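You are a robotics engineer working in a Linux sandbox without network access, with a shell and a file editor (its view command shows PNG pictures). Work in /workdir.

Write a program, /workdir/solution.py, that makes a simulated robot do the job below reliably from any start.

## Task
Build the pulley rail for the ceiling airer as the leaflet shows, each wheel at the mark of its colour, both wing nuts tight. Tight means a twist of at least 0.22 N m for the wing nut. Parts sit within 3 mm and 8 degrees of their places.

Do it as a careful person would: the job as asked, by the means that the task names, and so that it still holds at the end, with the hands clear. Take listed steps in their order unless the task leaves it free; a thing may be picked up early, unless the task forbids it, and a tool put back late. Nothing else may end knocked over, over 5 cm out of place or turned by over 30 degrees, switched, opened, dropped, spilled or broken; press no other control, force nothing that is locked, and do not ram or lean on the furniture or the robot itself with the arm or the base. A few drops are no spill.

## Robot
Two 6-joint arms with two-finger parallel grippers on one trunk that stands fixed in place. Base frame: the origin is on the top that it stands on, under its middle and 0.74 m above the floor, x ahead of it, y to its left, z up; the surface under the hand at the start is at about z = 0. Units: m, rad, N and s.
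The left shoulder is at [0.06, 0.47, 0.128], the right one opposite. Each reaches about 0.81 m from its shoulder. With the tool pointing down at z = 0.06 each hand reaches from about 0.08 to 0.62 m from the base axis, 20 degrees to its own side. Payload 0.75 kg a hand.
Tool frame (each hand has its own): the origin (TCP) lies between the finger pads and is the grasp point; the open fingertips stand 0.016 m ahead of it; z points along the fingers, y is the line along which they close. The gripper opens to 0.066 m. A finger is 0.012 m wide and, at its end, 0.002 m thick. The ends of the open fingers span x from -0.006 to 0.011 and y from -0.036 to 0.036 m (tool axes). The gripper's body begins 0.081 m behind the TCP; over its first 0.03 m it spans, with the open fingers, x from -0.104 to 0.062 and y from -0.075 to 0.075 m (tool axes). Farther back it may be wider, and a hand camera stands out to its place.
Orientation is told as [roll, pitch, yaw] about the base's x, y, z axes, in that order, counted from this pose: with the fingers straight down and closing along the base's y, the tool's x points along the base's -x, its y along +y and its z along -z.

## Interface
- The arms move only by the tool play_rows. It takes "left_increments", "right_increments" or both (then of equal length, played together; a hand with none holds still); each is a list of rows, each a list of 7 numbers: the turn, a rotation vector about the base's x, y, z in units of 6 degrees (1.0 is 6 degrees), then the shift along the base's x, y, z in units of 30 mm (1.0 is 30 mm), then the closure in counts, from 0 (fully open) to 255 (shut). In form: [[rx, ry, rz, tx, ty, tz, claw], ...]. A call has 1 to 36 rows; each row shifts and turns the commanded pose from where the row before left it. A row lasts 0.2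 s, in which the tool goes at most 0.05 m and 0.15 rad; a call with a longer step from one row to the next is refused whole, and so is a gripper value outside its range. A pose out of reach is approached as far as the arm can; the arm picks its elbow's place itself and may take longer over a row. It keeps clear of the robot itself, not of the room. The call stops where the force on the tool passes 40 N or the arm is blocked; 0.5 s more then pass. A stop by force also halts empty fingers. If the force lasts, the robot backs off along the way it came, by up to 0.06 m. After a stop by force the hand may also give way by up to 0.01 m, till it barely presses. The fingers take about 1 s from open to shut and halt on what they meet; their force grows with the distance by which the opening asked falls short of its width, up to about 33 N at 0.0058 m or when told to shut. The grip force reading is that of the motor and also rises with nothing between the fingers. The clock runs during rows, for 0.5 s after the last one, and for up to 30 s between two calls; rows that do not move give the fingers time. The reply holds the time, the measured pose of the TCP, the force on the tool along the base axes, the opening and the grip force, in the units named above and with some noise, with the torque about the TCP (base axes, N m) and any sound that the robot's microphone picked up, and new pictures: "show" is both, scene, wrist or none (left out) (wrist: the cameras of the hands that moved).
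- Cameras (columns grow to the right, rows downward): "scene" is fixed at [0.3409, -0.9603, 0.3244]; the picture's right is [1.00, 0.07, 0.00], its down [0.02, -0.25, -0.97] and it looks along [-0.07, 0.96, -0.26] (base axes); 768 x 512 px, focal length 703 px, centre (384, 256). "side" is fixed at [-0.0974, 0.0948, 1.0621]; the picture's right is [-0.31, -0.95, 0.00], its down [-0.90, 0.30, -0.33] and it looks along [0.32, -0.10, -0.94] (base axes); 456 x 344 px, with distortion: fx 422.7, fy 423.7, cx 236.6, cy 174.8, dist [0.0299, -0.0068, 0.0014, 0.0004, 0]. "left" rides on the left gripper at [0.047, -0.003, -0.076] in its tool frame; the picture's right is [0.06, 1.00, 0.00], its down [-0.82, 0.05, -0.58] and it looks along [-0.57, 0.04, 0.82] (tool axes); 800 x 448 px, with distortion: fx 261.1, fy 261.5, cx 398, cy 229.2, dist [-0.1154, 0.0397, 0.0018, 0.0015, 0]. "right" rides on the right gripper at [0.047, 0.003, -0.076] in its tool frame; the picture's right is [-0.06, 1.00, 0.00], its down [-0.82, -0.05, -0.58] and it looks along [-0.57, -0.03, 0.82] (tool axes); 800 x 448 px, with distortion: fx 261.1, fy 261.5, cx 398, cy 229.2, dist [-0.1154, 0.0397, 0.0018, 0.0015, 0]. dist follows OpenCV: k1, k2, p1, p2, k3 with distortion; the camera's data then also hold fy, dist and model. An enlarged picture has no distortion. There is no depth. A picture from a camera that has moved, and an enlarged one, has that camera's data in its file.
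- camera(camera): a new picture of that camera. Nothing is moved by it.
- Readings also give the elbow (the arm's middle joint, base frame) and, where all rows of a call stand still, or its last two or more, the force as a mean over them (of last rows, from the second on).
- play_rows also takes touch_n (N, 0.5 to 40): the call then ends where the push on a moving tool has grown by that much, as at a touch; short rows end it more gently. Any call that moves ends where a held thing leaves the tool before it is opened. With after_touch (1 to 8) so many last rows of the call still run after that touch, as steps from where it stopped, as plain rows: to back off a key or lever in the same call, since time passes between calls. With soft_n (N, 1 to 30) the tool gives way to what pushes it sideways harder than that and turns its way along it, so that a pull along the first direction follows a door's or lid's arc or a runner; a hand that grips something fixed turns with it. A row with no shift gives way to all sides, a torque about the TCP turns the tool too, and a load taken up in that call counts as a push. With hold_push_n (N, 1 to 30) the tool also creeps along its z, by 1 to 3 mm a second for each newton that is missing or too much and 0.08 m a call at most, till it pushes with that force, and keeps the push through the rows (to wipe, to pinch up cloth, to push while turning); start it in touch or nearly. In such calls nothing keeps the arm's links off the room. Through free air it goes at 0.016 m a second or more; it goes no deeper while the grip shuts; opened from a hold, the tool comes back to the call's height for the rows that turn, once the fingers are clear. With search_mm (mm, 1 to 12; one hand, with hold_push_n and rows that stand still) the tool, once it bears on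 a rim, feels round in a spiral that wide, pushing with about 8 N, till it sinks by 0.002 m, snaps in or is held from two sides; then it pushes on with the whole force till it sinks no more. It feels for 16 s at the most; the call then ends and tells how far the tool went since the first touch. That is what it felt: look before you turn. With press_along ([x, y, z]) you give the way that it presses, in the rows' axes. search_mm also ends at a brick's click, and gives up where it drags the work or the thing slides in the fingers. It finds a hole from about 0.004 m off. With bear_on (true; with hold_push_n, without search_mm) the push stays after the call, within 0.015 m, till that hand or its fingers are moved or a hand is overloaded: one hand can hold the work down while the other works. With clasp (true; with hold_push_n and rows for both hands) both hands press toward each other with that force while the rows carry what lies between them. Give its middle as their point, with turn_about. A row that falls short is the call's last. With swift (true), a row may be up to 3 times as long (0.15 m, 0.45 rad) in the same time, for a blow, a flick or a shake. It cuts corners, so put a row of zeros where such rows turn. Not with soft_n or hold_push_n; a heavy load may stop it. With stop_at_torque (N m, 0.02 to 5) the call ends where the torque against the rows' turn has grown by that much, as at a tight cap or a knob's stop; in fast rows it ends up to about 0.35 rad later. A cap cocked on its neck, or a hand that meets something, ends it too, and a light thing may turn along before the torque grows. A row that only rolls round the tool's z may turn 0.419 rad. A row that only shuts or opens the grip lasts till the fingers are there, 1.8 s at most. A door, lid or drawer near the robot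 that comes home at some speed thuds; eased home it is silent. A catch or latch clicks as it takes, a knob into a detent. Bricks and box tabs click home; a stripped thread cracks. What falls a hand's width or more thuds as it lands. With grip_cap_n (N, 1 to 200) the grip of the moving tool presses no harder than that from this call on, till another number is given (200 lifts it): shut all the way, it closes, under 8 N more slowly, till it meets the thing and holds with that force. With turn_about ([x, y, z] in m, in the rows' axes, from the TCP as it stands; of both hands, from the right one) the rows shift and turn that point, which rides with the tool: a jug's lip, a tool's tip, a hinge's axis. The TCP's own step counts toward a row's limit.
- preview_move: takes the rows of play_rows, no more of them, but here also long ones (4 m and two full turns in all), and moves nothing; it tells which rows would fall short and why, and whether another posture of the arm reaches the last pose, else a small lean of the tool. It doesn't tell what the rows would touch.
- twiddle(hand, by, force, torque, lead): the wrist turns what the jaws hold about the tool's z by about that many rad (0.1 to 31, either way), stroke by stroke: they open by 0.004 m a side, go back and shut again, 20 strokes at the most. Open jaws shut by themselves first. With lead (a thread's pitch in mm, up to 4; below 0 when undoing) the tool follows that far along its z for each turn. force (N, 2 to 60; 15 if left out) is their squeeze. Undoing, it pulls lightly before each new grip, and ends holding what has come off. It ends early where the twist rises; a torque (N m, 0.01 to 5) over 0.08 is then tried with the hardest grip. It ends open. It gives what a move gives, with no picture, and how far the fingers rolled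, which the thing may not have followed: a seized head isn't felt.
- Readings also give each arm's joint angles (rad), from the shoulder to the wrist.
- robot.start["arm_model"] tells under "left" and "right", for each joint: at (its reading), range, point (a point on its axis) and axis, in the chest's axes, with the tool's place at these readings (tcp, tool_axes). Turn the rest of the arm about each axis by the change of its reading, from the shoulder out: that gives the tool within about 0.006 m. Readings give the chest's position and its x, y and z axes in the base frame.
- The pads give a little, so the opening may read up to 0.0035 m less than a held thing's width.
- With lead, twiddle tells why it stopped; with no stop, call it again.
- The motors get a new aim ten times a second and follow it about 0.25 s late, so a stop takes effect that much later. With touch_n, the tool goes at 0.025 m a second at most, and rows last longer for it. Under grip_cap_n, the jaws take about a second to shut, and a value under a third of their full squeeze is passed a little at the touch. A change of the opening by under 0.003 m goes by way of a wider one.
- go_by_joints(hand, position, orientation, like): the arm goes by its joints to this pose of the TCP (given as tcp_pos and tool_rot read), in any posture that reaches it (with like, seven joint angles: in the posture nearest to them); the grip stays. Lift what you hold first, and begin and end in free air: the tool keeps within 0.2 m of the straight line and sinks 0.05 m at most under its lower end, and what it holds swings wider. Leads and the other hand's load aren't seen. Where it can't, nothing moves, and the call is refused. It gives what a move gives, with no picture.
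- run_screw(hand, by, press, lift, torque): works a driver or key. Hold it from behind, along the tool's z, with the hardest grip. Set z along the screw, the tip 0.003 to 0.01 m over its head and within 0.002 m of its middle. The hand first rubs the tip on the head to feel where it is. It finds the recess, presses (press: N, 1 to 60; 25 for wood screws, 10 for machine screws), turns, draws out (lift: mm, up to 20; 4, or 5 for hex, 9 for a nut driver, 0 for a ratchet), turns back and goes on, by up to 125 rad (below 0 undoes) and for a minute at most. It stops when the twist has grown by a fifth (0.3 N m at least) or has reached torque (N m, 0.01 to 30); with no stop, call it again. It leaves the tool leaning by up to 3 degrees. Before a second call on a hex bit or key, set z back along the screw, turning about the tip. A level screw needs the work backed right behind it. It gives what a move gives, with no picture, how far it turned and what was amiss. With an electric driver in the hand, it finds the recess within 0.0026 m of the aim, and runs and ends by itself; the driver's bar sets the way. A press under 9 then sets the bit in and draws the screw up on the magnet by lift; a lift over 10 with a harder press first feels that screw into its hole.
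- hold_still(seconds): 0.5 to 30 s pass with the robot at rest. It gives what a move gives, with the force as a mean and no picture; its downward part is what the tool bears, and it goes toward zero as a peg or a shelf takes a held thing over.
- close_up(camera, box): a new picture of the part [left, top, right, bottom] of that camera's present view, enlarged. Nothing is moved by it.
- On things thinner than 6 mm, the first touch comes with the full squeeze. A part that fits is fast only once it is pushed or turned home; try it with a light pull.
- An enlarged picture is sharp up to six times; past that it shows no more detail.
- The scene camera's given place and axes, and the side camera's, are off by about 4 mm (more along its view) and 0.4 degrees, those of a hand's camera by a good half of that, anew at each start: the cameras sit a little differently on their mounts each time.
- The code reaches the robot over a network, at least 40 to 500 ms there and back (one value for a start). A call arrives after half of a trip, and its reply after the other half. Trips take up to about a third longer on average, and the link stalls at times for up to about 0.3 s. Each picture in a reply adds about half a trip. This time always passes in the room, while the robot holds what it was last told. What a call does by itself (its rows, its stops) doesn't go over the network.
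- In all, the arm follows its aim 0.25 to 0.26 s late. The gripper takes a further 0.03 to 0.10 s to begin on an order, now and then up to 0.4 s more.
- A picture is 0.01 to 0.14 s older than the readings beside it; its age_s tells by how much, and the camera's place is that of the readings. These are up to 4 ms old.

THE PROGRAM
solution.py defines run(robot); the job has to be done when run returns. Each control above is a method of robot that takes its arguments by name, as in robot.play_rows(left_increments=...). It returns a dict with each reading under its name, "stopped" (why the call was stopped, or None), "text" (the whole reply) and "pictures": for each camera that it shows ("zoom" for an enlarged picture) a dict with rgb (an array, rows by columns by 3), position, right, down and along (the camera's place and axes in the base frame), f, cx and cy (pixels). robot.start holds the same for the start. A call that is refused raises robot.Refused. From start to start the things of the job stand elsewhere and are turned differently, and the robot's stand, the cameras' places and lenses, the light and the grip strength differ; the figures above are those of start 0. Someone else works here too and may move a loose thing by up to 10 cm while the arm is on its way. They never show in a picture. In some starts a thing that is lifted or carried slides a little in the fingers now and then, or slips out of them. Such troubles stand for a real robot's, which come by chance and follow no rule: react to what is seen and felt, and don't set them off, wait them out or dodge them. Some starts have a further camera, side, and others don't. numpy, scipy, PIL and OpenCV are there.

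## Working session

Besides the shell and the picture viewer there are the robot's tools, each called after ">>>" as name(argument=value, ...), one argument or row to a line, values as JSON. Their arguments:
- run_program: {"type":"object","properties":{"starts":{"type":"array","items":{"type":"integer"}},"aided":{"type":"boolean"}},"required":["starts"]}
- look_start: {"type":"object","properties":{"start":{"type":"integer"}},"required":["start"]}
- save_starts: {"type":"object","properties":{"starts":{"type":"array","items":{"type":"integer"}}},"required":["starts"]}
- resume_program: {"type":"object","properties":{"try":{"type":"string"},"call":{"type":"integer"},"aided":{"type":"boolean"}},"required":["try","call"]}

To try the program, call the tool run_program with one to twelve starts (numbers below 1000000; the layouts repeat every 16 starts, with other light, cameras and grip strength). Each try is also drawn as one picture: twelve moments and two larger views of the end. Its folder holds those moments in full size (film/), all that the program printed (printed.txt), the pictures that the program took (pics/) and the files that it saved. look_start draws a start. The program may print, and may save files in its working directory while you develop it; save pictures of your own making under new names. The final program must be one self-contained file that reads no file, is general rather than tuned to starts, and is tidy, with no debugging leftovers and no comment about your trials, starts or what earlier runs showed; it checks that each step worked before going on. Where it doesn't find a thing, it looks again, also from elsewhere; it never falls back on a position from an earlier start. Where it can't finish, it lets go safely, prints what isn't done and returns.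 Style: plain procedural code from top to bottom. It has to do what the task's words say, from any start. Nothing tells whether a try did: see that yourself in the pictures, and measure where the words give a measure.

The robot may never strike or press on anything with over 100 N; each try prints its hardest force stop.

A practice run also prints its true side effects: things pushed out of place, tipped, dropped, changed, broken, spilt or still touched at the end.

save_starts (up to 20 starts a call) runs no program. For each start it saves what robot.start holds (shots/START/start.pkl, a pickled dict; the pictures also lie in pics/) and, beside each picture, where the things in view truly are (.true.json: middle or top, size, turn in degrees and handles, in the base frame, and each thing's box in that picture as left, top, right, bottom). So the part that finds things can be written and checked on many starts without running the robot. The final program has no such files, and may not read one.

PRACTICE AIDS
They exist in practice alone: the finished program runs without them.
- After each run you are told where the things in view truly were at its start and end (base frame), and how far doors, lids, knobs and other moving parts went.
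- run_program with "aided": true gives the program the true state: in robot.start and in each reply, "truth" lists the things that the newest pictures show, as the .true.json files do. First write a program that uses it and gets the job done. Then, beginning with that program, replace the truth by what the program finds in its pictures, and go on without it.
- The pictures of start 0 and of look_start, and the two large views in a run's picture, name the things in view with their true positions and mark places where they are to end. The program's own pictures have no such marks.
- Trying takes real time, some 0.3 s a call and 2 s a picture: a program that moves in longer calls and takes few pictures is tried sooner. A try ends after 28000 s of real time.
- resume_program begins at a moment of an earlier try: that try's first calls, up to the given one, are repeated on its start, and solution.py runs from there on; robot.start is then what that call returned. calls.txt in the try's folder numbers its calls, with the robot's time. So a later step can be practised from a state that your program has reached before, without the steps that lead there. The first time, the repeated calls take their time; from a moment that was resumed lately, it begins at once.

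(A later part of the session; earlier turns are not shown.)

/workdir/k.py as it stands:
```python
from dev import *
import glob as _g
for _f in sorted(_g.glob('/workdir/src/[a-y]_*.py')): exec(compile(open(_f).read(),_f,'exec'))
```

```bash
cd /workdir && cat src/j_plan.py src/k_look.py
```

```text
# ---------------------------------------------------------------- choosing grasps and ways

def family(kind):
    return 'wheel' if kind in COLOURS else kind


def hold_of(kind, tilt):
    """The pose in the tool that a part gets when it is gripped with this tilt.

    A nut lies near the axis that the tool rolls about; the plate is gripped beside its middle, clear of the rollers."""
    T = hand_pose((0, 0, 0), 0, tilt)
    dip = (((FINGER - PAD) @ T[:3, :3].T)[:, 2]).min() + FINGER[0, 2] - PAD[2]
    ahead = {'plate': 0.012, 'nut': 0.002 - PAD[0]}.get(kind, 0)
    T[:3, 3] = (ahead, 0, GRIP_HEIGHT[family(kind)] - dip) - T[:3, :3] @ PAD
    return inv(T)


def tool_at(hold, place, yaw):
    return pose((0, 0, yaw), place) @ inv(hold)


def open_gap(kind):
    return min(GRIP_WIDTH[family(kind)] + (0.018 if kind in ('bush', 'nut') else 0.014), FULL_GAP)


def gripper_points(gap):
    points = []
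    for up in (0, 0.004, 0.009, 0.016, 0.026, 0.04, 0.06):
        for x in np.linspace(-0.001 - 0.35 * up, 0.0086 + 0.19 * up, 4):
            points += [(x, s * (gap / 2 + y), 0.0144 - up) for s in (1, -1) for y in (0, 0.0016 + 0.5 * up)]
    points += [(x, y, -0.08) for x in (-0.035, 0, 0.035) for y in (-0.075, -0.05, 0.05, 0.075)]
    points += [(x, y, -0.08) for x in (-0.104, -0.07, 0.062) for y in (-0.03, 0, 0.03)]
    return np.array(points + [(x, y, -0.068) for x in (0.04, 0.06) for y in (-0.021, 0, 0.021)])


def obstacles(job, but=None):
    """Upright cylinders (x, y, radius, top): those known closely, and those known roughly."""
    close = []
    for thing in job['things']:
        kind = thing['kind']
        if thing is not but and kind == 'plate':
            along = np.array([np.cos(thing['yaw']), np.sin(thing['yaw'])])
            close += [(*(thing['place'] + x * along), 0.029, 0.016) for x in np.linspace(-0.14, 0.14, 15)]
        elif thing is not but:
            close.append((*thing['place'], shape_of(kind)['radius'] + 0.004 * (kind == 'bush') + 0.002, 0.021))
    on_rail = [(x, y, radius, top) for places, radius, top in
               ((STUDS, 0.004, STUD_TOP), (AXLES, 0.004, AXLE_TOP), (PINS, 0.0025, PIN_TOP)) for x, y in places]
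    on_rail += [(x, y, 0.012, RAIL_TOP) for x in np.linspace(-0.17, 0.17, 21) for y in (-0.017, 0.002, 0.021)]
    for kind, x, y, z in job['fitted']:
        if kind == 'plate':
            on_rail += [(x, 0, 0.026, z + PLATE_THICK) for x in np.linspace(-0.14, 0.14, 15)]
        else:
            on_rail.append((x, y, PARTS[kind]['radius'], z + PARTS[kind]['height']))
    on_rail = np.array(on_rail)
    on_rail[:, :2] = apply(bar_pose(job, 'rail'), on_rail[:, :3] * (1, 1, 0))[:, :2]
    rough = [(0, 0, 0.04, 1.0)] + [(*arm['shoulder'][:2], 0.07, 0.2) for arm in job['arms'].values()]
    return np.vstack([on_rail] + close + job['stands']), np.vstack([job['others'], rough])


def clearance(points, cylinders):
    middle = points[:, :2].mean(0)
    cylinders = cylinders[(np.linalg.norm(cylinders[:, :2] - middle, axis=1) < 0.24)
                          & (cylinders[:, 3] > points[:, 2].min() - 0.03)]
    if not len(cylinders):
        return 1.0
    x, y, radius, top = cylinders.T
    aside = np.hypot(points[:, :1] - x, points[:, 1:2] - y) - radius
    return np.maximum(aside, points[:, 2:] - top).min()


def crowding(points, close, rough):
    """A cost that grows as the points come near to obstacles."""
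    tight, loose = clearance(points, close), clearance(points, rough)
    return 3 * max(1 - tight / 0.008, 0) ** 2 + 20 * (tight < 0) + 3 * max(1 - loose / 0.025, 0) ** 2


def strain(arm, T):
    """A cost that grows toward the ends of the arm's reach."""
    q = joints(arm, T)
    if not 0.58 < q[2] < 2.95 or q[1] > 1.15 or abs(q[3]) > 1.3 or not 0.35 < q[4] < 2.1 or abs(q[5]) > 2.8:
        return np.inf
    return 0.05 * q[5] ** 2 + 0.1 * q[3] ** 2 + 8 * max(1.1 - q[2], 0) ** 2


def grip_yaws(arm, kind, yaw):
    """The yaws that suit a part which stands at this yaw: across a nut's hub, along the plate away from the shoulder."""
    if kind == 'plate':
        return [yaw + np.pi * (np.sin(yaw) * arm['side'] > 0)]
    return [yaw, yaw + np.pi] if kind == 'nut' else None


def at_travel_height(T):
    return raised(T, max(TRAVEL_HEIGHT - T[2, 3], 0))


def ranked_yaws(arm, hold, place, gap, around, yaws=None):
    """The yaws with which the arm can hold a part at a place, as (cost, yaw), the best first."""
    points, ranked = gripper_points(gap), []
    for yaw in np.radians(np.arange(0, 360, 15)) if yaws is None else yaws:
        T = tool_at(hold, place, yaw)
        cost = strain(arm, raised(T, 0.02))
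        if cost + strain(arm, at_travel_height(T)) < np.inf:
            ranked.append((cost + crowding(apply(T, points), *around), yaw))
    return sorted(ranked) or [(np.inf, 0.0)]


def way_to(job, arm, goal, points=None):
    """Corners of the clearest way to a pose: up, across and down."""
    start, end = at_travel_height(where(arm)), at_travel_height(goal)
    points = gripper_points(arm['gap']) if points is None else points
    hub = (0.24, 0.2 * arm['side'], 0.13)
    ways = [[], [placed(end, start[:3, 3])], [placed(start, end[:3, 3])], [placed(start, hub), placed(end, hub)],
            [raised(start, 0.06), raised(end, 0.06)]]
    rough, best = obstacles(job)[1], (np.inf, [])
    for number, corners in enumerate(ways):
        chain = [start] + corners + [end]
        poses = [T for a, b in zip(chain, chain[1:]) for T in between(arm, a, b)]
        cost = 0.05 * number + max(3 * max(1 - clearance(apply(T, points), rough) / 0.02, 0) ** 2
                                   + 10 * (joints(arm, T)[2] < 0.45) for T in poses)
        best = min(best, (cost, corners), key=lambda item: item[0])
        if cost < 0.3:
            break
    return [start] + best[1] + [end, goal]


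def placed(T, place):
    T = T.copy()
    T[:3, 3] = place
    return T


def can_go(job, arm, poses):
    """Asks the robot whether it can keep clear of itself at the end of this way."""
    aims = route(arm, [aim_for(arm, T) for T in poses])
    chain = [arm['aim']] + aims[::-1][::len(aims) // 30 + 1][::-1]
    reply = job['robot'].preview_move(**{arm['hand'] + '_increments': rows_of(chain, arm['claw'])})
    job['trace'].append('' if 'every row is in reach' in reply['text'] else 'no')  #D
    return 'every row is in reach' in reply['text']


def tilt_cost(tilt):
    return 2 * abs(tilt) + 3 * (tilt > 0.35) + 0.2 * (tilt < 0)


def seat_yaws(job, arm, hold, seat):
    """The yaws with which the arm can bring a part to its seat, as (cost, yaw), the best first."""
    along = job['state'][SLOTS['rail']][2]
    yaws = grip_yaws(arm, 'plate', along) if seat[0] == 'plate' else None
    if seat[0] in ('washer', 'nut'):
        yaws = wrap(along + np.pi / 2, np.pi) + np.radians([-30, -15, 0, 15, 30])
    place = seat_pose(job, seat)[:3, 3]
    close, rough = obstacles(job)
    own = (np.linalg.norm(close[:, :2] - place[:2], axis=1) < 1e-4) | (close[:, 3] <= seat[3] + 1e-4)
    return ranked_yaws(arm, hold, place, open_gap(seat[0]), (close[~own], rough), yaws)


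def plan_transfer(job, thing, seat):
    """Ways to bring a part to its seat, the best first: (cost, arm, tilt, yaw to pick it, who takes it over)."""
    kind, around = thing['kind'], obstacles(job, thing)
    picks, fits = [], {}
    for arm in job['arms'].values():
        for tilt in TILTS:
            hold = hold_of(kind, tilt)
            picks.append((arm, tilt, ranked_yaws(arm, hold, np.r_[thing['place'], thing['z']], open_gap(kind), around,
                                                 grip_yaws(arm, kind, thing['yaw']))))
            if abs(tilt) < {'nut': 0.1, 'plate': 0.5}.get(kind, 0.35):
                fits[arm['hand'], tilt] = seat_yaws(job, arm, hold, seat)[0][0]
    taker = min(fits, key=lambda key: fits[key] + tilt_cost(key[1]))
    indirect = np.inf if kind == 'plate' else 1 + fits[taker] + tilt_cost(taker[1])
    plans = []
    for arm, tilt, ranked in picks:
        direct = fits.get((arm['hand'], tilt), np.inf)
        plans += [(cost + tilt_cost(tilt) + min(direct, indirect), arm, tilt, yaw,
                   None if direct <= indirect else job['arms'][taker[0]]) for cost, yaw in ranked]
    return sorted((plan for plan in plans if plan[0] < np.inf), key=lambda plan: plan[0])


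def feasible_plan(job, thing, seat):
    """The best of these ways in which the robot keeps clear of itself."""
    plans = plan_transfer(job, thing, seat)
    for _ in range(40):
        if not plans:
            break
        cost, arm, tilt, yaw, taker = plans[0]
        take_turn(job, arm)
        grasp = tool_at(hold_of(thing['kind'], tilt), np.r_[thing['place'], thing['z']], yaw)
        if can_go(job, arm, way_to(job, arm, grasp)):
            say(job, thing['kind'], thing['place'].round(3), arm['hand'], tilt, round(np.degrees(yaw)), round(cost, 2), 'over' if taker else '')  #D
            return arm, tilt, yaw, taker
        plans = [plan for plan in plans if plan[1] is not arm or plan[2] != tilt or abs(wrap(plan[3] - yaw)) > 0.6]
    raise Setback('the %s is out of reach' % thing['kind'])


def seat_pose(job, seat, turn=0.0, z=None):
    """Where a part belongs, turned about its pin; with z, the same at that height."""
    return bar_pose(job, 'rail') @ pose((0, 0, turn), (seat[1], seat[2], seat[3] if z is None else z))


def handover_spot(job, giver, taker, kind, hold):
    """A clear place on the table, and a yaw, at which one hand can leave a part for the other."""
    close, rough = obstacles(job)
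    solid, spots = np.vstack([close, rough]), []
    for x in np.arange(0.1, 0.46, 0.015):
        for y in np.arange(-0.2, 0.21, 0.015):
            room = (np.hypot(solid[:, 0] - x, solid[:, 1] - y) - solid[:, 2]).min()
            far = np.linalg.norm(taker['shoulder'][:2] - (x, y))
            if room > shape_of(kind)['radius'] + 0.012:
                spots.append((30 * max(0.055 - room, 0) + 15 * max(far - 0.52, 0) + 0.5 * abs(y) + 5 * max(0.16 - x, 0)
                              + 15 * max(np.linalg.norm(giver['shoulder'][:2] - (x, y)) - 0.52, 0), x, y))
    best = (np.inf, None, 0.0)
    for cost, x, y in sorted(spots)[:40]:
        if cost > best[0]:
            break
        for give, yaw in ranked_yaws(giver, hold, (x, y, 0), open_gap(kind), (close, rough))[:4 if kind == 'nut' else 1]:
            take = ranked_yaws(taker, hold_of(kind, 0), (x, y, 0), open_gap(kind), (close, rough),
                               grip_yaws(taker, kind, yaw))[0][0]
            best = min(best, (cost + give + take, np.array([x, y, 0]), yaw), key=lambda item: item[0])
    return best[1:]

# ---------------------------------------------------------------- looking

def noted(arm, pic):
    """A picture, with what the hand was doing when it was taken."""
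    pic = dict(pic, read=arm['read'], gap=arm['gap'], load=None)
    if arm['holds']:
        pic['load'] = apply(arm['holds']['pose'], hull_of(arm['holds']['kind']))
    return pic


def hull_of(kind):
    if kind == 'plate':
        return np.array([(x, y, z) for x in np.linspace(-0.16, 0.16, 33) for y in (-0.027, 0.027) for z in (0, 0.004)])
    part = shape_of(kind)
    return np.vstack([arc((0, 0, z), 0.001 + part['radius'] + 0.004 * (kind == 'bush' and z == 0), 16)[:, :3]
                      for z in (0, part['height'])])


def wide_picture(job, arm):
    return noted(arm, job['robot'].camera(camera=arm['hand'])['pictures'][arm['hand']])


def enlarged(job, arm, middle, times):
    half = np.array([400, 224]) / times
    middle = np.clip(middle, half, (800, 448) - half)
    box = [int(v) for v in np.r_[middle - half, middle + half]]
    return noted(arm, job['robot'].close_up(camera=arm['hand'], box=box)['pictures']['zoom'])


def picture_of(job, arm, point, radius):
    """An enlarged picture of what lies within a radius of a point."""
    point = apply(inv(where(arm) @ true_mount(arm)), point)
    return enlarged(job, arm, project(arm['lens'], point), np.clip(224 * point[2] / (radius * arm['lens']['f']), 1.15, 5.5))


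def view_from(job, arm, T):
    reply = move(job, arm, way_to(job, arm, T) if job['stands'] else [T], rest=2, show='wrist')
    return noted(arm, reply['pictures'][arm['hand']])


def park(job, arm):
    if np.linalg.norm(where(arm)[:2, 3] - (0.22, 0.42 * arm['side'])) > 0.03:
        T = hand_pose((0.22, 0.42 * arm['side'], 0.2), 0)
        move(job, arm, way_to(job, arm, T) if job['stands'] else [T])


def take_turn(job, arm):
    """Gets the other arm out of the way."""
    for other in job['arms'].values():
        if other is not arm:
            park(job, other)


def see_bars(job, arm, pic):
    """Fits rail and plate in a wide picture."""
    for name in ('plate',) if plate_is_on(job) else ('rail', 'plate'):
        if name in job['found']:
            shown = follow_bar(job, arm, pic, name) is not None
        else:
            shown = find_bar(job, arm, pic, name)
        job['trace'].append((name[0], shown, job.pop('dbg', None)))  #D


def seek_rail(job, arm):
    """Looks for the rail from above, wherever it may be; under the plate it is found by the plate."""
    name = 'plate' if plate_is_on(job) else 'rail'
    take_turn(job, arm)
    for x, y, z in ((0.28, 0.09, 0.22), (0.22, 0.06, 0.24), (0.34, 0.12, 0.22), (0.26, 0.16, 0.27)):
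        pic = view_from(job, arm, hand_pose((x, arm['side'] * y, z), 0))
        shown = find_bar(job, arm, pic, name) or name in job['found'] and follow_bar(job, arm, pic, name) is not None
        job['trace'].append((name[0], shown, job.pop('dbg', None)))  #D
        if shown:
            if name == 'plate':
                tie(job, 'rail', 'plate')
            return pic
    raise Setback('the rail was not found')


def calibrate(job, arm):
    """Learns how the camera sits on the hand, and the joints' offsets from several views of the rail."""
    side = arm['side']
    take_turn(job, arm)
    set_gap(job, arm, 0.03)
    for x, y in ((0.28, 0.09), (0.22, 0.2), (0.34, 0.2)):
        move(job, arm, [hand_pose((x, side * y, 0.22), 0)])
        if learn_fingers(job, arm, enlarged(job, arm, (398, 185), 3)):
            break
    set_gap(job, arm, FULL_GAP)
    first = seek_rail(job, arm)
    x, y, _ = job['state'][SLOTS['rail']]
    for dx, dy, z, yaw, tilt in ((0, 0.11, 0.13, 0, 0), (0, 0.14, 0.12, -1.57, 0), (0.03, 0.14, 0.13, 1.2, 0),
                                 (-0.03, 0.09, 0.11, -0.9, 0.3)):
        for inward in (0, 0.03, 0.06, 0.09):
            T = hand_pose((x + dx, y + side * (dy + inward), z), side * yaw, tilt)
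            if strain(arm, T) < np.inf:
                see_bars(job, arm, view_from(job, arm, T))
                break
    return [(arm, first)]


def survey(job, arm, shift=0.0):
    """Wide pictures of this arm's side of the table."""
    take_turn(job, arm)
    stations = [(0.37, 0.11, 0.23, 0), (0.24, 0.08, 0.22, -0.1), (0.16, 0.15, 0.22, -0.45), (0.18, 0.3, 0.24, -0.3),
                (0.28, 0.28, 0.25, 0), (0.43, 0.25, 0.27, 0), (0.47, 0.38, 0.28, 0.1), (0.3, 0.46, 0.26, -0.1)]
    views = []
    for x, y, z, tilt in stations:
        views.append(view_from(job, arm, hand_pose((x - shift, arm['side'] * (y + shift), z), 0, tilt)))
        see_bars(job, arm, views[-1])
    return [(arm, pic) for pic in views]


def read_marks(job, views):
    """The colour of the mark at each axle."""
    samples = [[] for _ in AXLES]
    for arm, pic in views:
        T, blind = inv(true_camera(arm, pic)) @ bar_pose(job, 'rail'), behind_fingers(arm, pic)
        for found, (x, _) in zip(samples, AXLES):
            uv = in_picture(pic, T, line((x - 0.007, -0.02, RAIL_TOP), (x + 0.007, -0.02, RAIL_TOP), 5), blind)[1]
            found += [tones(pic)[v, u, 1:] for u, v in uv.round().astype(int)]
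    if not all(samples):
        raise Setback('the marks on the rail were not seen')
    hues = [np.arctan2(*(np.median(found, axis=0) + (0.11, 0.14))[::-1]) for found in samples]
    known = {colour: np.arctan2(LOOKS[colour][5][0] + 0.14, LOOKS[colour][4][0] + 0.11) for colour in COLOURS}
    job['trace'].append((np.round(hues, 2), known))  #D
    return min(permutations(COLOURS), key=lambda order: sum(wrap(h - known[c]) ** 2 for h, c in zip(hues, order)))


def outline_of(kind):
    return plate_outline if kind == 'plate' else nut_outline if kind == 'nut' else partial(round_outline, family(kind))


def part_picture(job, arm, kind, T, margin):
    part = shape_of(kind)
    return picture_of(job, arm, apply(T, (0, 0, part['height'] / 2)), 0.16 if kind == 'plate' else part['radius'] + margin)


def see_part(job, arm, kind, T, span, pic=None):
    """The pose of a part that stands upright within span of the pose T, or None."""
    pic = pic or part_picture(job, arm, kind, T, 0.006 + span)
    camera = true_camera(arm, pic)
    yaws = {'nut': np.arange(-1.5, 1.6, 0.2), 'plate': (-0.04, -0.02, 0, 0.02, 0.04)}.get(kind, (0,))
    depth = 0.016 if kind == 'washer' else span / 2 + 0.002
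    seen, share, _ = locate(pic, outline_of(kind), inv(camera) @ T, [0.02, 0.02, 3] + [span] * 2 + [0.012], span, depth,
                            behind_fingers(arm, pic), [(0, 0, yaw) for yaw in yaws])
    seen = camera @ seen
    job['trace'].append(('see', round(share, 2), ((seen - T)[:3, 3] * 1e3).round(1), np.degrees(seen[:2, 2]).round(1)))  #D
    return seen if share > 0.5 and seen[2, 2] > 0.995 else None


def update_thing(job, arm, thing, span):
    """Looks closely at a thing on the table and corrects its place; tells whether it is there."""
    seen = see_part(job, arm, thing['kind'], thing_pose(thing), span)
    if seen is None or abs(seen[2, 3] - thing['z']) > (0.02 if thing['kind'] == 'washer' else 0.006):
        return False
    thing.update(place=seen[:2, 3], z=seen[2, 3], yaw=yaw_of(seen))
    return True


def thing_pose(thing, yaw=None):
    return pose((0, 0, thing['yaw'] if yaw is None else yaw), np.r_[thing['place'], thing['z']])


def see_held(job, arm):
    """Measures how the part lies in the fingers."""
    held, mount = arm['holds'], true_mount(arm)
    pic = dict(part_picture(job, arm, held['kind'], where(arm) @ held['pose'], 0.009), load=None)
    turns = [(0, k * (0.025 if held['kind'] == 'plate' else 0.12), 0) for k in range(-3, 4)]
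    seen, share, _ = locate(pic, outline_of(held['kind']), inv(mount) @ held['pose'], [0.03, 0.15, 0.1] + [0.005] * 3,
                            0.006, 0.005, behind_fingers(arm, pic), turns)
    job['trace'].append(('held', round(share, 2), (step_between(held['pose'], mount @ seen) * ([57.3] * 3 + [1e3] * 3)).round(1)))  #D
    if share > 0.45:
        held['pose'] = mount @ seen
    return share > 0.45


def see_rail(job, arm):
    """Brings the rail's place up to date from where the hand stands; returns the picture, or None."""
    name = 'plate' if plate_is_on(job) else 'rail'
    loosen(job, name, 0.002, 0.008)
    wide = name == 'plate' or (arm['holds'] and arm['holds']['kind'] == 'plate')
    pic = enlarged(job, arm, (398, 135), 1.15 if wide else 1.8)
    seen = follow_bar(job, arm, pic, name, 40)
    job['trace'].append(('rail', job.pop('dbg', None)))  #D
    if name == 'plate':
        tie(job, 'rail', 'plate')
    return None if seen is None else pic


def see_stud(job, arm, seat):
    """Corrects the rail's place by where a stud stands in the plate's hole."""
    T = seat_pose(job, seat, z=0.0)
    pic = picture_of(job, arm, apply(T, (0, 0, 0.036)), 0.014)
    camera = true_camera(arm, pic)
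    seen, share, _ = locate(pic, stud_outline, inv(camera) @ T, [1e-4] * 3 + [0.002, 0.002, 1e-4], 0.002, 0,
                            behind_fingers(arm, pic))
    shift = (camera @ seen - T)[:2, 3]
    job['trace'].append(('stud', round(share, 2), (shift * 1e3).round(1)))  #D
    if share > 0.5 and np.linalg.norm(shift) < 0.002:
        job['state'][SLOTS['rail']][:2] += shift
```

```bash
cd /workdir && cat src/l_steps.py src/m_nuts.py src/z_run.py rec.py v.py
```

```text
# ---------------------------------------------------------------- picking and placing

def part_pose(arm):
    return where(arm) @ arm['holds']['pose']


def carry(job, arm, goal, far=True):
    """Brings the held part to a pose."""
    T = goal @ inv(arm['holds']['pose'])
    arrive(job, arm, way_to(job, arm, T) if far else [T])


def let_go(job, arm):
    set_gap(job, arm, open_gap(release(arm)['kind']))
    move(job, arm, [raised(where(arm), 0.02), raised(at_travel_height(where(arm)), 0.01)])
    if arm['unsure']:
        rebase(job, arm, aim_for(arm, where(arm)))


def lever_of(kind):
    return 0.145 if kind == 'plate' else 0.01


def pick(job, arm, thing, tilt, yaw):
    """Looks at a part, grips it and lifts it; False if it stands so that another grip has to be chosen."""
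    kind, hold = thing['kind'], hold_of(thing['kind'], tilt)
    arm['claw'] = 255 * (1 - max(open_gap(kind), 0.04) / FULL_GAP)
    for span in (0.016, 0.008):
        before = thing_pose(thing, yaw)
        over = raised(before @ inv(hold), 0.05)
        arrive(job, arm, way_to(job, arm, over) if span > 0.01 else [over])
        if not update_thing(job, arm, thing, span):
            job['things'] = [other for other in job['things'] if other is not thing]
            raise Setback('the %s is not where it was' % kind)
        turn = wrap(thing['yaw'] - yaw, np.pi) * (kind in ('nut', 'plate'))
        if abs(turn) > 0.3:
            return False
        yaw += turn
        if np.linalg.norm(thing['place'] - before[:2, 3]) < 0.004 and abs(turn) < 0.02:
            break
    goal, lever = thing_pose(thing, yaw), min(lever_of(kind), 0.04)
    arm['claw'] = 255 * (1 - open_gap(kind) / FULL_GAP)
    settle(job, arm, hold, raised(goal, shape_of(kind)['height'] + 0.007 - GRIP_HEIGHT[family(kind)]), 0.001, lever)
    on_peg = kind == 'washer' and thing['z'] > PEG_HEIGHT / 2
    hold, leeway = hold @ pose(shift=(0, 0, 0.003 * on_peg)), 0.0012 if kind in ('washer', 'plate') else 0.0022
    for short in (0, leeway / 2, leeway / 2):
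        touched = lower(job, arm, hold, raised(goal, short), lever, touch_n=7)
        above = (where(arm) @ hold - goal)[2, 3]
        job['trace'].append(('at', ((where(arm) @ hold - goal)[:3, 3] * 1e3).round(1)))  #D
        if touched or above < leeway:
            break
    if above > leeway + 0.001:
        raise Setback('something is in the way of the fingers at the %s' % kind)
    set_gap(job, arm, 0)
    arm['holds'] = dict(kind=kind, pose=inv(where(arm)) @ goal, sag=arm['sag'], home=goal)
    arm['holds']['pose'][1, 3] = 0
    job['things'] = [other for other in job['things'] if other is not thing]
    job['trace'].append(('gap', arm['gap']))  #D
    if not grips(arm, kind):
        let_go(job, arm)
        raise Setback('the %s was not gripped' % kind)
    rise(job, arm, 0.04)
    if kind == 'plate':
        carry(job, arm, raised(goal, 0.05), far=False)
    return True


def put_down(job, arm, place, yaw):
    """Stands the held part on the table."""
    kind, goal = arm['holds']['kind'], pose((0, 0, yaw), place)
    carry(job, arm, raised(goal, 0.04))
    see_held(job, arm)
    settle(job, arm, arm['holds']['pose'], raised(goal, 0.002), 0.003)
    lower(job, arm, arm['holds']['pose'], raised(goal, -0.006), step=0.0015, touch_n=4)
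    job['trace'].append(('down', (part_pose(arm)[2, 3] * 1e3).round(1)))  #D
    job['things'].append(dict(kind=kind, score=1.0, place=part_pose(arm)[:2, 3], yaw=yaw, z=place[2]))
    let_go(job, arm)


def fetch(job, seat, wanted):
    """Gets a part for a seat into a hand that can fit it, by way of the table if need be."""
    kind = seat[0]
    for _ in range(6):
        likely = likeliest(job, kind, wanted)
        if not likely:
            raise Setback('no %s was found' % kind)
        thing = max(likely, key=lambda thing: thing['place'][1] + (thing['score'] == 1))
        arm, tilt, yaw, taker = feasible_plan(job, thing, seat)
        if pick(job, arm, thing, tilt, yaw):
            if taker is None:
                return arm
            put_down(job, arm, *handover_spot(job, arm, taker, kind, arm['holds']['pose']))
    raise Setback('no %s could be fetched' % kind)


def pin_top(seat):
    return PIN_TOP if seat[1:3] in PINS else AXLE_TOP if seat[1:3] in AXLES else STUD_TOP


def line_up(job, arm, seat, turn, far):
    """Brings the held part just over its pin, by what the hand's camera shows of both.

    A part that would hide its pin is first held beside it. Tells whether it worked; None if the rail is not there."""
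    over = partial(seat_pose, job, seat, turn, pin_top(seat) + 0.001)
    aside = {'plate': (0, 0.066 * np.sign(over()[0, 1]), 0), 'washer': (0.02, 0, 0), 'nut': (0.03, 0, 0)}.get(seat[0])
    carry(job, arm, raised(over(), 0.023) @ pose(shift=aside or (0, 0, 0)), far)
    if see_rail(job, arm) is None:
        return None
    if not see_held(job, arm):
        return False
    if seat[0] in ('washer', 'nut'):
        see_stud(job, arm, seat)
    if aside:
        carry(job, arm, raised(over(), 0.015), far=False)
    return settle(job, arm, arm['holds']['pose'], over(), 0.0008, lever_of(seat[0]))


def rock_down(job, arm, level):
    """Eases a part that has stuck on down, till it is below a level; tells whether it got there."""
    for force, sway in ((4, 0), (5, 0.012), (7, 0.022)):
        job['trace'].append(('z', ((part_pose(arm) - job['goal'])[:3, 3] * 1e3).round(1)))  #D
        if part_pose(arm)[2, 3] < level:
            break
        rock(job, arm, force, sway)
    return part_pose(arm)[2, 3] < level


def push_on(job, arm, seat, turn):
    """Slides the held part down its pin; tells whether it got to its seat.

    A wheel has to find its bush. A washer is let go early, as the fingertips stand out below it."""
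    over, hold, lever = partial(seat_pose, job, seat, turn), arm['holds']['pose'], lever_of(seat[0])
    rim, end = pin_top(seat), seat[3] + 0.005 * (seat[0] == 'washer')
    job['goal'] = over()  #D
    if seat[0] in COLOURS:
        rim = BUSH_TOP
        lower(job, arm, hold, over(rim + 0.002), step=0.002)
    lower(job, arm, hold, over(rim - 0.005), lever, step=0.0015)
    if not rock_down(job, arm, rim - 0.004):
        return False
    if part_pose(arm)[2, 3] > end:
        rise(job, arm, end - 0.002 - part_pose(arm)[2, 3], 0.003)
    return rock_down(job, arm, end + 0.003) and np.linalg.norm((part_pose(arm) - over())[:2, 3]) < 0.007


def seat_turn(job, arm, seat):
    cost, yaw = seat_yaws(job, arm, arm['holds']['pose'], seat)[0]
    if cost == np.inf:
        raise Setback('the seat of the %s is out of reach' % seat[0])
    return yaw - job['state'][SLOTS['rail']][2]


def is_seated(job, arm, seat):
    """Looks whether a part that was let go sits where it belongs, if need be from several places."""
    above = where(arm)
    for number, shift in enumerate(((0, 0, 0), (0.015, 0, 0), (0, 0.02, -0.01), (0, -0.02, -0.01))):
        if number:
            move(job, arm, [above @ pose(shift=shift)], rest=2)
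        pic, goal = see_rail(job, arm), seat_pose(job, seat)
        if seat[0] == 'nut':
            goal = pose((0, 0, job['nut_yaw']), raised(goal, 0.008)[:3, 3])
        seen = see_part(job, arm, seat[0], goal, 0.004, None if number or seat[0] == 'nut' else pic)
        if seen is not None and (np.abs(seen - goal)[:3, 3] < (0.003, 0.003, 0.005)).all():
            return True
    return False


def insert(job, arm, seat):
    kind, turn, far = seat[0], seat_turn(job, arm, seat), True
    job['trace'].append(('turn', round(np.degrees(wrap(turn)))))  #D
    for _ in range(6):
        lined_up = line_up(job, arm, seat, turn, far)
        if lined_up and (start_thread if kind == 'nut' else push_on)(job, arm, seat, turn):
            break
        rise(job, arm, max(pin_top(seat) - part_pose(arm)[2, 3], 0) + 0.025)
        far = lined_up is None
        if far:
            seek_rail(job, arm)
            turn = seat_turn(job, arm, seat)
    else:
        raise Setback('the %s does not go on its pin' % kind)
    job['nut_yaw'] = yaw_of(part_pose(arm))
    let_go(job, arm)
    job['fitted'].append((family(kind),) + seat[1:])
    if kind == 'plate':
        tie(job, 'plate', 'rail')
    if not is_seated(job, arm, seat):
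        job['fitted'].pop()
        raise Setback('the %s is not on its seat' % kind)

# ---------------------------------------------------------------- the wing nuts
# The wrist turns a nut half a turn at a time, up to a roll of ROLL_END, and only ever forward while it grips.

def roll(job, arm, angle, step, rest, **options):
    """Rolls the hand; returns the twist against it, and whether the call was stopped."""
    count = max(int(np.ceil(angle / step)), 1)
    aims = [arm['aim'] @ about(2, angle * k / count) for k in range(1, count + 1)]
    reply = play(job, arm, aims + aims[-1:] * rest, **options)
    return reply[arm['hand'] + '_torque'][2], bool(reply['stopped'])


def stroke(job, arm):
    return roll(job, arm, ROLL_END - joints(arm, arm['aim'])[5], 0.12, 1, stop_at_torque=0.15)


def start_thread(job, arm, seat, turn):
    """Presses the held nut on the stud's tip and gives it its first half turn; tells whether it ran freely."""
    tip = seat_pose(job, seat, turn, STUD_TOP - 0.0035)
    lower(job, arm, arm['holds']['pose'], tip, step=0.0015)
    job['trace'].append(('tip', ((part_pose(arm) - seat_pose(job, seat))[:3, 3] * 1e3).round(1), job['robot'].last[arm['hand'] + '_contact_force']))  #D
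    if np.linalg.norm((part_pose(arm) - tip)[:2, 3]) > 0.0025:
        return False
    twist, stopped = stroke(job, arm)
    job['trace'].append(('stroke', twist, stopped, ((part_pose(arm) - seat_pose(job, seat))[:3, 3] * 1e3).round(1)))  #D
    return True


def draw_up(job, arm, goal):
    """Turns on in short steps until the twist reads as much as the goal, or the wrist is at its end."""
    while joints(arm, arm['aim'])[5] < ROLL_END + 0.2:
        twist, stopped = roll(job, arm, 0.04, 0.02, 3)
        job['trace'].append(twist)  #D
        if stopped:
            raise Setback('the hand was stopped while it turned the nut')
        if twist >= goal:
            return True
    return False


def across_hub(arm, nut):
    """The nut's upright pose, with that one of its two yaws which leaves the wrist a long stroke."""
    waist = np.arctan2(*(nut[:2, 3] - arm['shoulder'][:2])[::-1])
    middle = waist - (ROLL_END - np.pi)
    return pose((0, 0, middle + wrap(yaw_of(nut) - middle, np.pi)), nut[:3, 3])


def look_at_nut(job, arm, nut, hold):
    """Brings the open hand over a nut on its stud, and returns the nut's pose."""
    arm['claw'] = 255 * (1 - NUT_CLEAR / FULL_GAP)
    for span in (0.007, 0.012, 0.012, 0.012):
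        over = raised(nut, 0.014) @ inv(hold)
        near = np.linalg.norm((over - where(arm))[:2, 3]) < 0.015
        arrive(job, arm, [raised(where(arm), 0.012), over] if near else way_to(job, arm, over))
        seen = see_part(job, arm, 'nut', nut, span)
        if seen is not None:
            turn, shift = wrap(yaw_of(seen) - yaw_of(nut), np.pi), np.linalg.norm((seen - nut)[:2, 3])
            nut = pose((0, 0, yaw_of(nut) + turn), seen[:3, 3])
            if abs(turn) < 0.25 and shift < 0.006:
                return nut
            nut = across_hub(arm, nut)
    raise Setback('the nut was not seen on its stud')


def tighten(job, seat):
    """Runs a nut down its stud, looking at it before each new grip, and draws it tight."""
    arm = min(job['arms'].values(), key=lambda arm: np.linalg.norm(arm['shoulder'] - seat_pose(job, seat)[:3, 3]))
    take_turn(job, arm)
    nut = across_hub(arm, pose((0, 0, job['nut_yaw']), seat_pose(job, seat, z=0.037)[:3, 3]))
    hold, idle = hold_of('nut', 0), [0.1]
    for number in range(26):
        before, nut = nut, look_at_nut(job, arm, nut, hold)
        if number:
            # A nut that is gripped beside the roll axis drags the rail along, by twice that distance a stroke.
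            hold[0, 3] = np.clip(hold[0, 3] + 0.35 * where(arm)[:3, 0] @ (nut - before)[:3, 3], -0.001, 0.005)
        for height in (0.0035, 0.0005):
            lower(job, arm, hold, raised(nut, height))
        set_gap(job, arm, 0)
        if not grips(arm, 'nut'):
            raise Setback('the nut was not gripped on its stud')
        twist, stopped = stroke(job, arm)
        job['trace'].append(('N', round(nut[2, 3] * 1e3, 1), round(hold[0, 3] * 1e3, 1), twist, stopped))  #D
        idle += [twist] * (not stopped)
        tight = stopped and draw_up(job, arm, np.median(idle) + TIGHT_TWIST)
        set_gap(job, arm, NUT_CLEAR)
        nut = across_hub(arm, placed(where(arm) @ hold, nut[:3, 3]))
        if arm['unsure']:
            rise(job, arm, 0.03)
        if tight:
            if look_at_nut(job, arm, nut, hold)[2, 3] > NUT_SEAT + 0.004:
                raise Setback('the nut jams above its seat')
            rise(job, arm, 0.04)
            see_rail(job, arm)
            return
    raise Setback('the nut does not come tight')


# ---------------------------------------------------------------- the job

def make_job(robot):
    job = dict(robot=robot, arms={hand: make_arm(robot.start, hand) for hand in ('left', 'right')}, found=set(),
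               fitted=[], things=[], stands=[], others=np.zeros((0, 4)))
    job['trace'] = []  #D
    return job


def prepare(job):
    """Calibrates both arms, maps the table and reads the rail's marks."""
    start_filter(job)
    for arm in job['arms'].values():
        rebase(job, arm, hand_pose((0.22, 0.42 * arm['side'], 0.22), 0))
    views = []
    for arm in job['arms'].values():
        views += calibrate(job, arm) + survey(job, arm)
        say(job, 'calibrated', np.degrees(arm['errors'][:6]).round(1))  #D
    job['things'] = things_in(job, views)
    job['stands'] = stands_of(job)
    chart(job, views)
    job['marks'] = read_marks(job, views)
    say(job, job['marks'], [(t['kind'], round(float(t['score']), 2)) for t in job['things']])  #D


def free_hands(job):
    """Puts down what a hand holds, and lifts both hands clear of the work."""
    for arm in job['arms'].values():
        if arm['holds']:
            kind, hold, home = (arm['holds'][key] for key in ('kind', 'pose', 'home'))
            rise(job, arm, 0.04)
            spot = (home[:3, 3], yaw_of(home)) if kind == 'plate' else handover_spot(job, arm, arm, kind, hold)
            put_down(job, arm, *spot)
        elif where(arm)[2, 3] < TRAVEL_HEIGHT:
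            set_gap(job, arm, arm['gap'] + 0.012 * (arm['claw'] == 255))
            rise(job, arm, TRAVEL_HEIGHT + 0.01 - where(arm)[2, 3])
        if arm['unsure']:
            rebase(job, arm, aim_for(arm, where(arm)))


def look_again(job, shift):
    """Maps the table anew, from places that lie a little beside the former ones."""
    if not plate_is_on(job):
        job['found'].discard('plate')
    views = []
    for arm in job['arms'].values():
        arm['claw'] = 0.0
        views += [(arm, seek_rail(job, arm))] + survey(job, arm, shift)
    job['things'] = things_in(job, views)
    chart(job, views)
    say(job, [(t['kind'], t['place'].round(3), round(float(t['score']), 2)) for t in job['things']])  #D


def seats_of(job):
    """The leaflet's steps; each seat is a kind of part and its place on the rail."""
    def leftmost_first(kind, places, z):
        return sorted(((kind, x, y, z) for x, y in places), key=lambda seat: -seat_pose(job, seat)[1, 3])
    return (leftmost_first('spacer', STUDS, RAIL_TOP) + leftmost_first('roller', PINS, RAIL_TOP)
            + leftmost_first('bush', AXLES, RAIL_TOP)
            + [(colour, x, y, RAIL_TOP + 0.002) for colour, (x, y) in zip(job['marks'], AXLES)]
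            + [('plate', 0.0, 0.0, PLATE_SEAT)]
            + leftmost_first('washer', STUDS, WASHER_SEAT) + leftmost_first('nut', STUDS, NUT_SEAT))


def fit_part(job, seat, wanted):
    if (family(seat[0]),) + seat[1:] not in job['fitted']:
        insert(job, fetch(job, seat, wanted), seat)
    if seat[0] == 'nut':
        tighten(job, seat)


def persist(job, step):
    """Does a step; after a setback it frees the hands, looks again and tries anew. Tells whether it worked."""
    for attempt in range(5):
        try:
            if attempt:
                free_hands(job)
            if attempt and 'marks' in job:
                look_again(job, 0.012 * (attempt - 2))
            step()
            return True
        except (Setback, job['robot'].Refused) as setback:
            say(job, 'Setback:', setback)  #D
            print('Setback:', setback)
    return False


def withdraw(job):
    free_hands(job)
    for arm in job['arms'].values():
        park(job, arm)


def build(job, first=0):
    seats = seats_of(job)
    for number, seat in list(enumerate(seats))[first:]:
        checkpoint(job, number)  #D
        wanted = sum(other[0] == seat[0] for other in seats[number:])
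        if not persist(job, partial(fit_part, job, seat, wanted)):
            print('Not done:', ', '.join(other[0] for other in seats[number:]))
            return
    checkpoint(job, len(seats))  #D
    print('The rail is built and both wing nuts are tight.')


def run(robot):
    robot = Rec(robot)  #D
    job = make_job(robot)
    if persist(job, partial(prepare, job)):
        build(job)
    else:
        print('Not done: nothing was fitted.')
    try:
        withdraw(job)
    except (Setback, robot.Refused) as setback:
        print('The hands could not be withdrawn:', setback)

import pickle, time
LOG=[]
def slim(r):
    return {k:({c:{a:b for a,b in p.items() if a!='rgb'} for c,p in v.items()} if k=='pictures' else v) for k,v in r.items()}
class Rec:
    def __init__(s,robot): s.r=robot; s.start=robot.start; s.Refused=robot.Refused; s.last=robot.start; LOG.append(('start',{},slim(robot.start),0)); s.f=open('log.pkl','wb'); pickle.dump(LOG[0],s.f)
    def __getattr__(s,name):
        f=getattr(s.r,name)
        def g(**k):
            t=time.time(); r=f(**k)
            LOG.append((name,k,slim(r),time.time()-t))
            if 'left_tcp_pos' in r: s.last=r
            pickle.dump(LOG[-1],s.f); s.f.flush()
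            return r
        return g
def checkpoint(job,number):
    pickle.dump(({k:v for k,v in job.items() if k!='robot'},len(LOG)-1),open('ck%02d.pkl'%number,'wb'))
    say(job,'step',number)
def resume(robot,path):
    job,c=pickle.load(open('/workdir/runs/'+path,'rb'))
    job['robot']=Rec(robot); job['trace']=[]
    for h,a in job['arms'].items(): a['errors']=job['state'][SLOTS[h]]; a.setdefault('unsure',False)
    return job
def say(job, *words):
    with open('trace.txt', 'a') as f:
        print('   ', ' '.join(str(t) for t in job['trace']).replace('np.float64', '').replace('np.float32', '').replace('array', '').replace("'", '').replace(', ', ',').replace('  ', ' '), file=f)
        print('[%d]' % (len(LOG) - 1), *words, file=f)
    job['trace'].clear()
from k import *
def ck(d,n):
    job,c=pickle.load(open(f'{d}/ck%02d.pkl'%n,'rb'))
    for h,a in job['arms'].items(): a['errors']=job['state'][SLOTS[h]]
    return job
def zooms(d):
    """pictures with the call number and the last reading before"""
    L=readlog(d); out=[]; last=None
    files={tuple(np.round(json.load(open(f))['position'],6))+(round(json.load(open(f))['f'],2),):f[:-5] for f in glob.glob(d+'/pics/*zoom.json')}
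    fs=sorted(glob.glob(d+'/pics/*zoom.png'),key=lambda f:int(os.path.basename(f).split('_')[0])); k=max(len(fs)-sum(l[0]=='close_up' for l in L),0)
    for i,(n,a,r,t) in enumerate(L):
        if 'left_tcp_pos' in r: last=r
        if n=='close_up':
            p=load(fs[k]); k+=1
            p.update(r['pictures']['zoom']); p['hand']=a['camera']; p['call']=i; p['load']=None; p['last']=last
            if a['camera'] in('left','right'): p['gap']=last[a['camera']+'_finger_gap']; p['read']=tool_pose(last,a['camera'])
            out.append(p)
    return out
def show(p,T,S,scale=2,blind=None,gain=1.0,reach=4):
    im=cv2.resize((255*(p['rgb'][:,:,::-1]/255.)**(1/gain)).astype(np.uint8),None,fx=scale,fy=scale,interpolation=cv2.INTER_CUBIC)
    S,uv,n=in_picture(p,T,S,blind); off,st=nearest_edges(p,uv,n,reach)
    for q,nn,o,s in zip(uv,n,off,st):
        a=(q+.5)*scale-.5; b=a+nn*o*scale*5
        cv2.line(im,tuple((a*16).astype(int)),tuple((b*16).astype(int)),(0,0,255) if s>0.12 else (255,0,0),1,cv2.LINE_AA,4)
        cv2.circle(im,tuple((a*16).astype(int)),20,(0,255,0),-1,cv2.LINE_AA,4)
    return im
def wides(d):
    L=readlog(d)
    fs=sorted(glob.glob(d+'/pics/*_left.png')+glob.glob(d+'/pics/*_right.png'),key=lambda f:int(os.path.basename(f).split('_')[0]))
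    W=[(i,l) for i,l in enumerate(L) if (l[0]=='play_rows' and l[1].get('show')) or l[0]=='camera']; out=[]; 
    for f,(i,l) in zip(fs[-len(W):],W):
        h=list(l[2]['pictures'])[0]; r=next(L[k][2] for k in range(i,-1,-1) if 'left_tcp_pos' in L[k][2])
        p=load(f); p.update(read=tool_pose(r,h),gap=r[h+'_finger_gap'],load=None,call=i,hand=h); out.append(p)
    return out
```

```bash
cd /workdir && cat k.py && ls runs | tail -60 && ls runs/029_start22 | head -50 && ls -t t*.py | head -3 && cat t41.py
```

```text
from dev import *
import glob as _g
for _f in sorted(_g.glob('/workdir/src/[a-y]_*.py')): exec(compile(open(_f).read(),_f,'exec'))
002_start1
003_start1
004_start1
004_start17
005_start1
006_start1
006_start2
007_start0
007_start1
007_start2
007_start3
007_start4
007_start5
007_start6
007_start7
008_start1
009_start1
009_start4
010_start1
011_start1
011_start4
012_start4
013_start4
014_start1
014_start4
015_start4
016_start4
017_start4
018_start4
019_start4
020_start4
021_start4
022_start4
023_start4
024_start4
025_start4
026_start10
026_start11
026_start12
026_start13
026_start8
026_start9
027_start12
028_start12
029_start14
029_start15
029_start16
029_start18
029_start19
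029_start20
029_start21
029_start22
029_start23
029_start24
029_start27
029_start28
030_start22
031_start22
calls.txt
ck00.pkl
ck01.pkl
ck02.pkl
ck03.pkl
ck04.pkl
ck05.pkl
ck06.pkl
ck07.pkl
ck08.pkl
ck09.pkl
ck10.pkl
ck11.pkl
ck12.pkl
ck13.pkl
ck14.pkl
ck15.pkl
ck16.pkl
ck17.pkl
ck18.pkl
film
film.png
log.pkl
pics
printed.txt
solution.py
trace.txt
t41.py
t40.py
tr.py
from v import *
def jac(arm,q):
    T=forward(arm,q); J=np.zeros((6,6))
    for j in range(6):
        d=np.zeros(6); d[j]=1e-6; U=forward(arm,q+d); J[:3,j]=(U-T)[:3,3]*1e6; J[3:,j]=rotvec(U@inv(T))*1e6
    return J
X=[];Y=[]
for d in ['runs/029_start%d'%s for s in (14,16,19,22,28)]:
    L=readlog(d); job=ck(d,1); X=[];Y=[]
    for a,b in zip(L,L[1:]):
        if a[0]!='play_rows' or b[0]!='play_rows' or b[2]['stopped']: continue
        h='left' if 'left_increments' in b[1] else 'right'; arm=job['arms'][h]
        rows=np.array(b[1][h+'_increments']); sh=rows[:,3:6].sum(0)*0.03; tu=rows[:,:3].sum(0)*TURN_UNIT
        if np.linalg.norm(sh)>0.045 or np.linalg.norm(tu)>0.05: continue
        qa,qb=(joints(arm,tool_pose(r[2],h)) for r in (a,b)); J=jac(arm,qb)
        da=np.linalg.solve(J,np.r_[sh,tu])
        W=lambda r,q: jac(arm,q).T@np.r_[r[2][h+'_contact_force'],r[2][h+'_torque']]
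        X.append(da-(qb-qa)); Y.append(W(b,qb)-W(a,qa))
    X=np.array(X);Y=np.array(Y)
    print(d,len(X),[round(-(X[:,j]@Y[:,j])/(X[:,j]@X[:,j])) for j in range(6)],[round(np.corrcoef(X[:,j],Y[:,j])[0,1],2) for j in range(6)],X.std(0).round(4))
```

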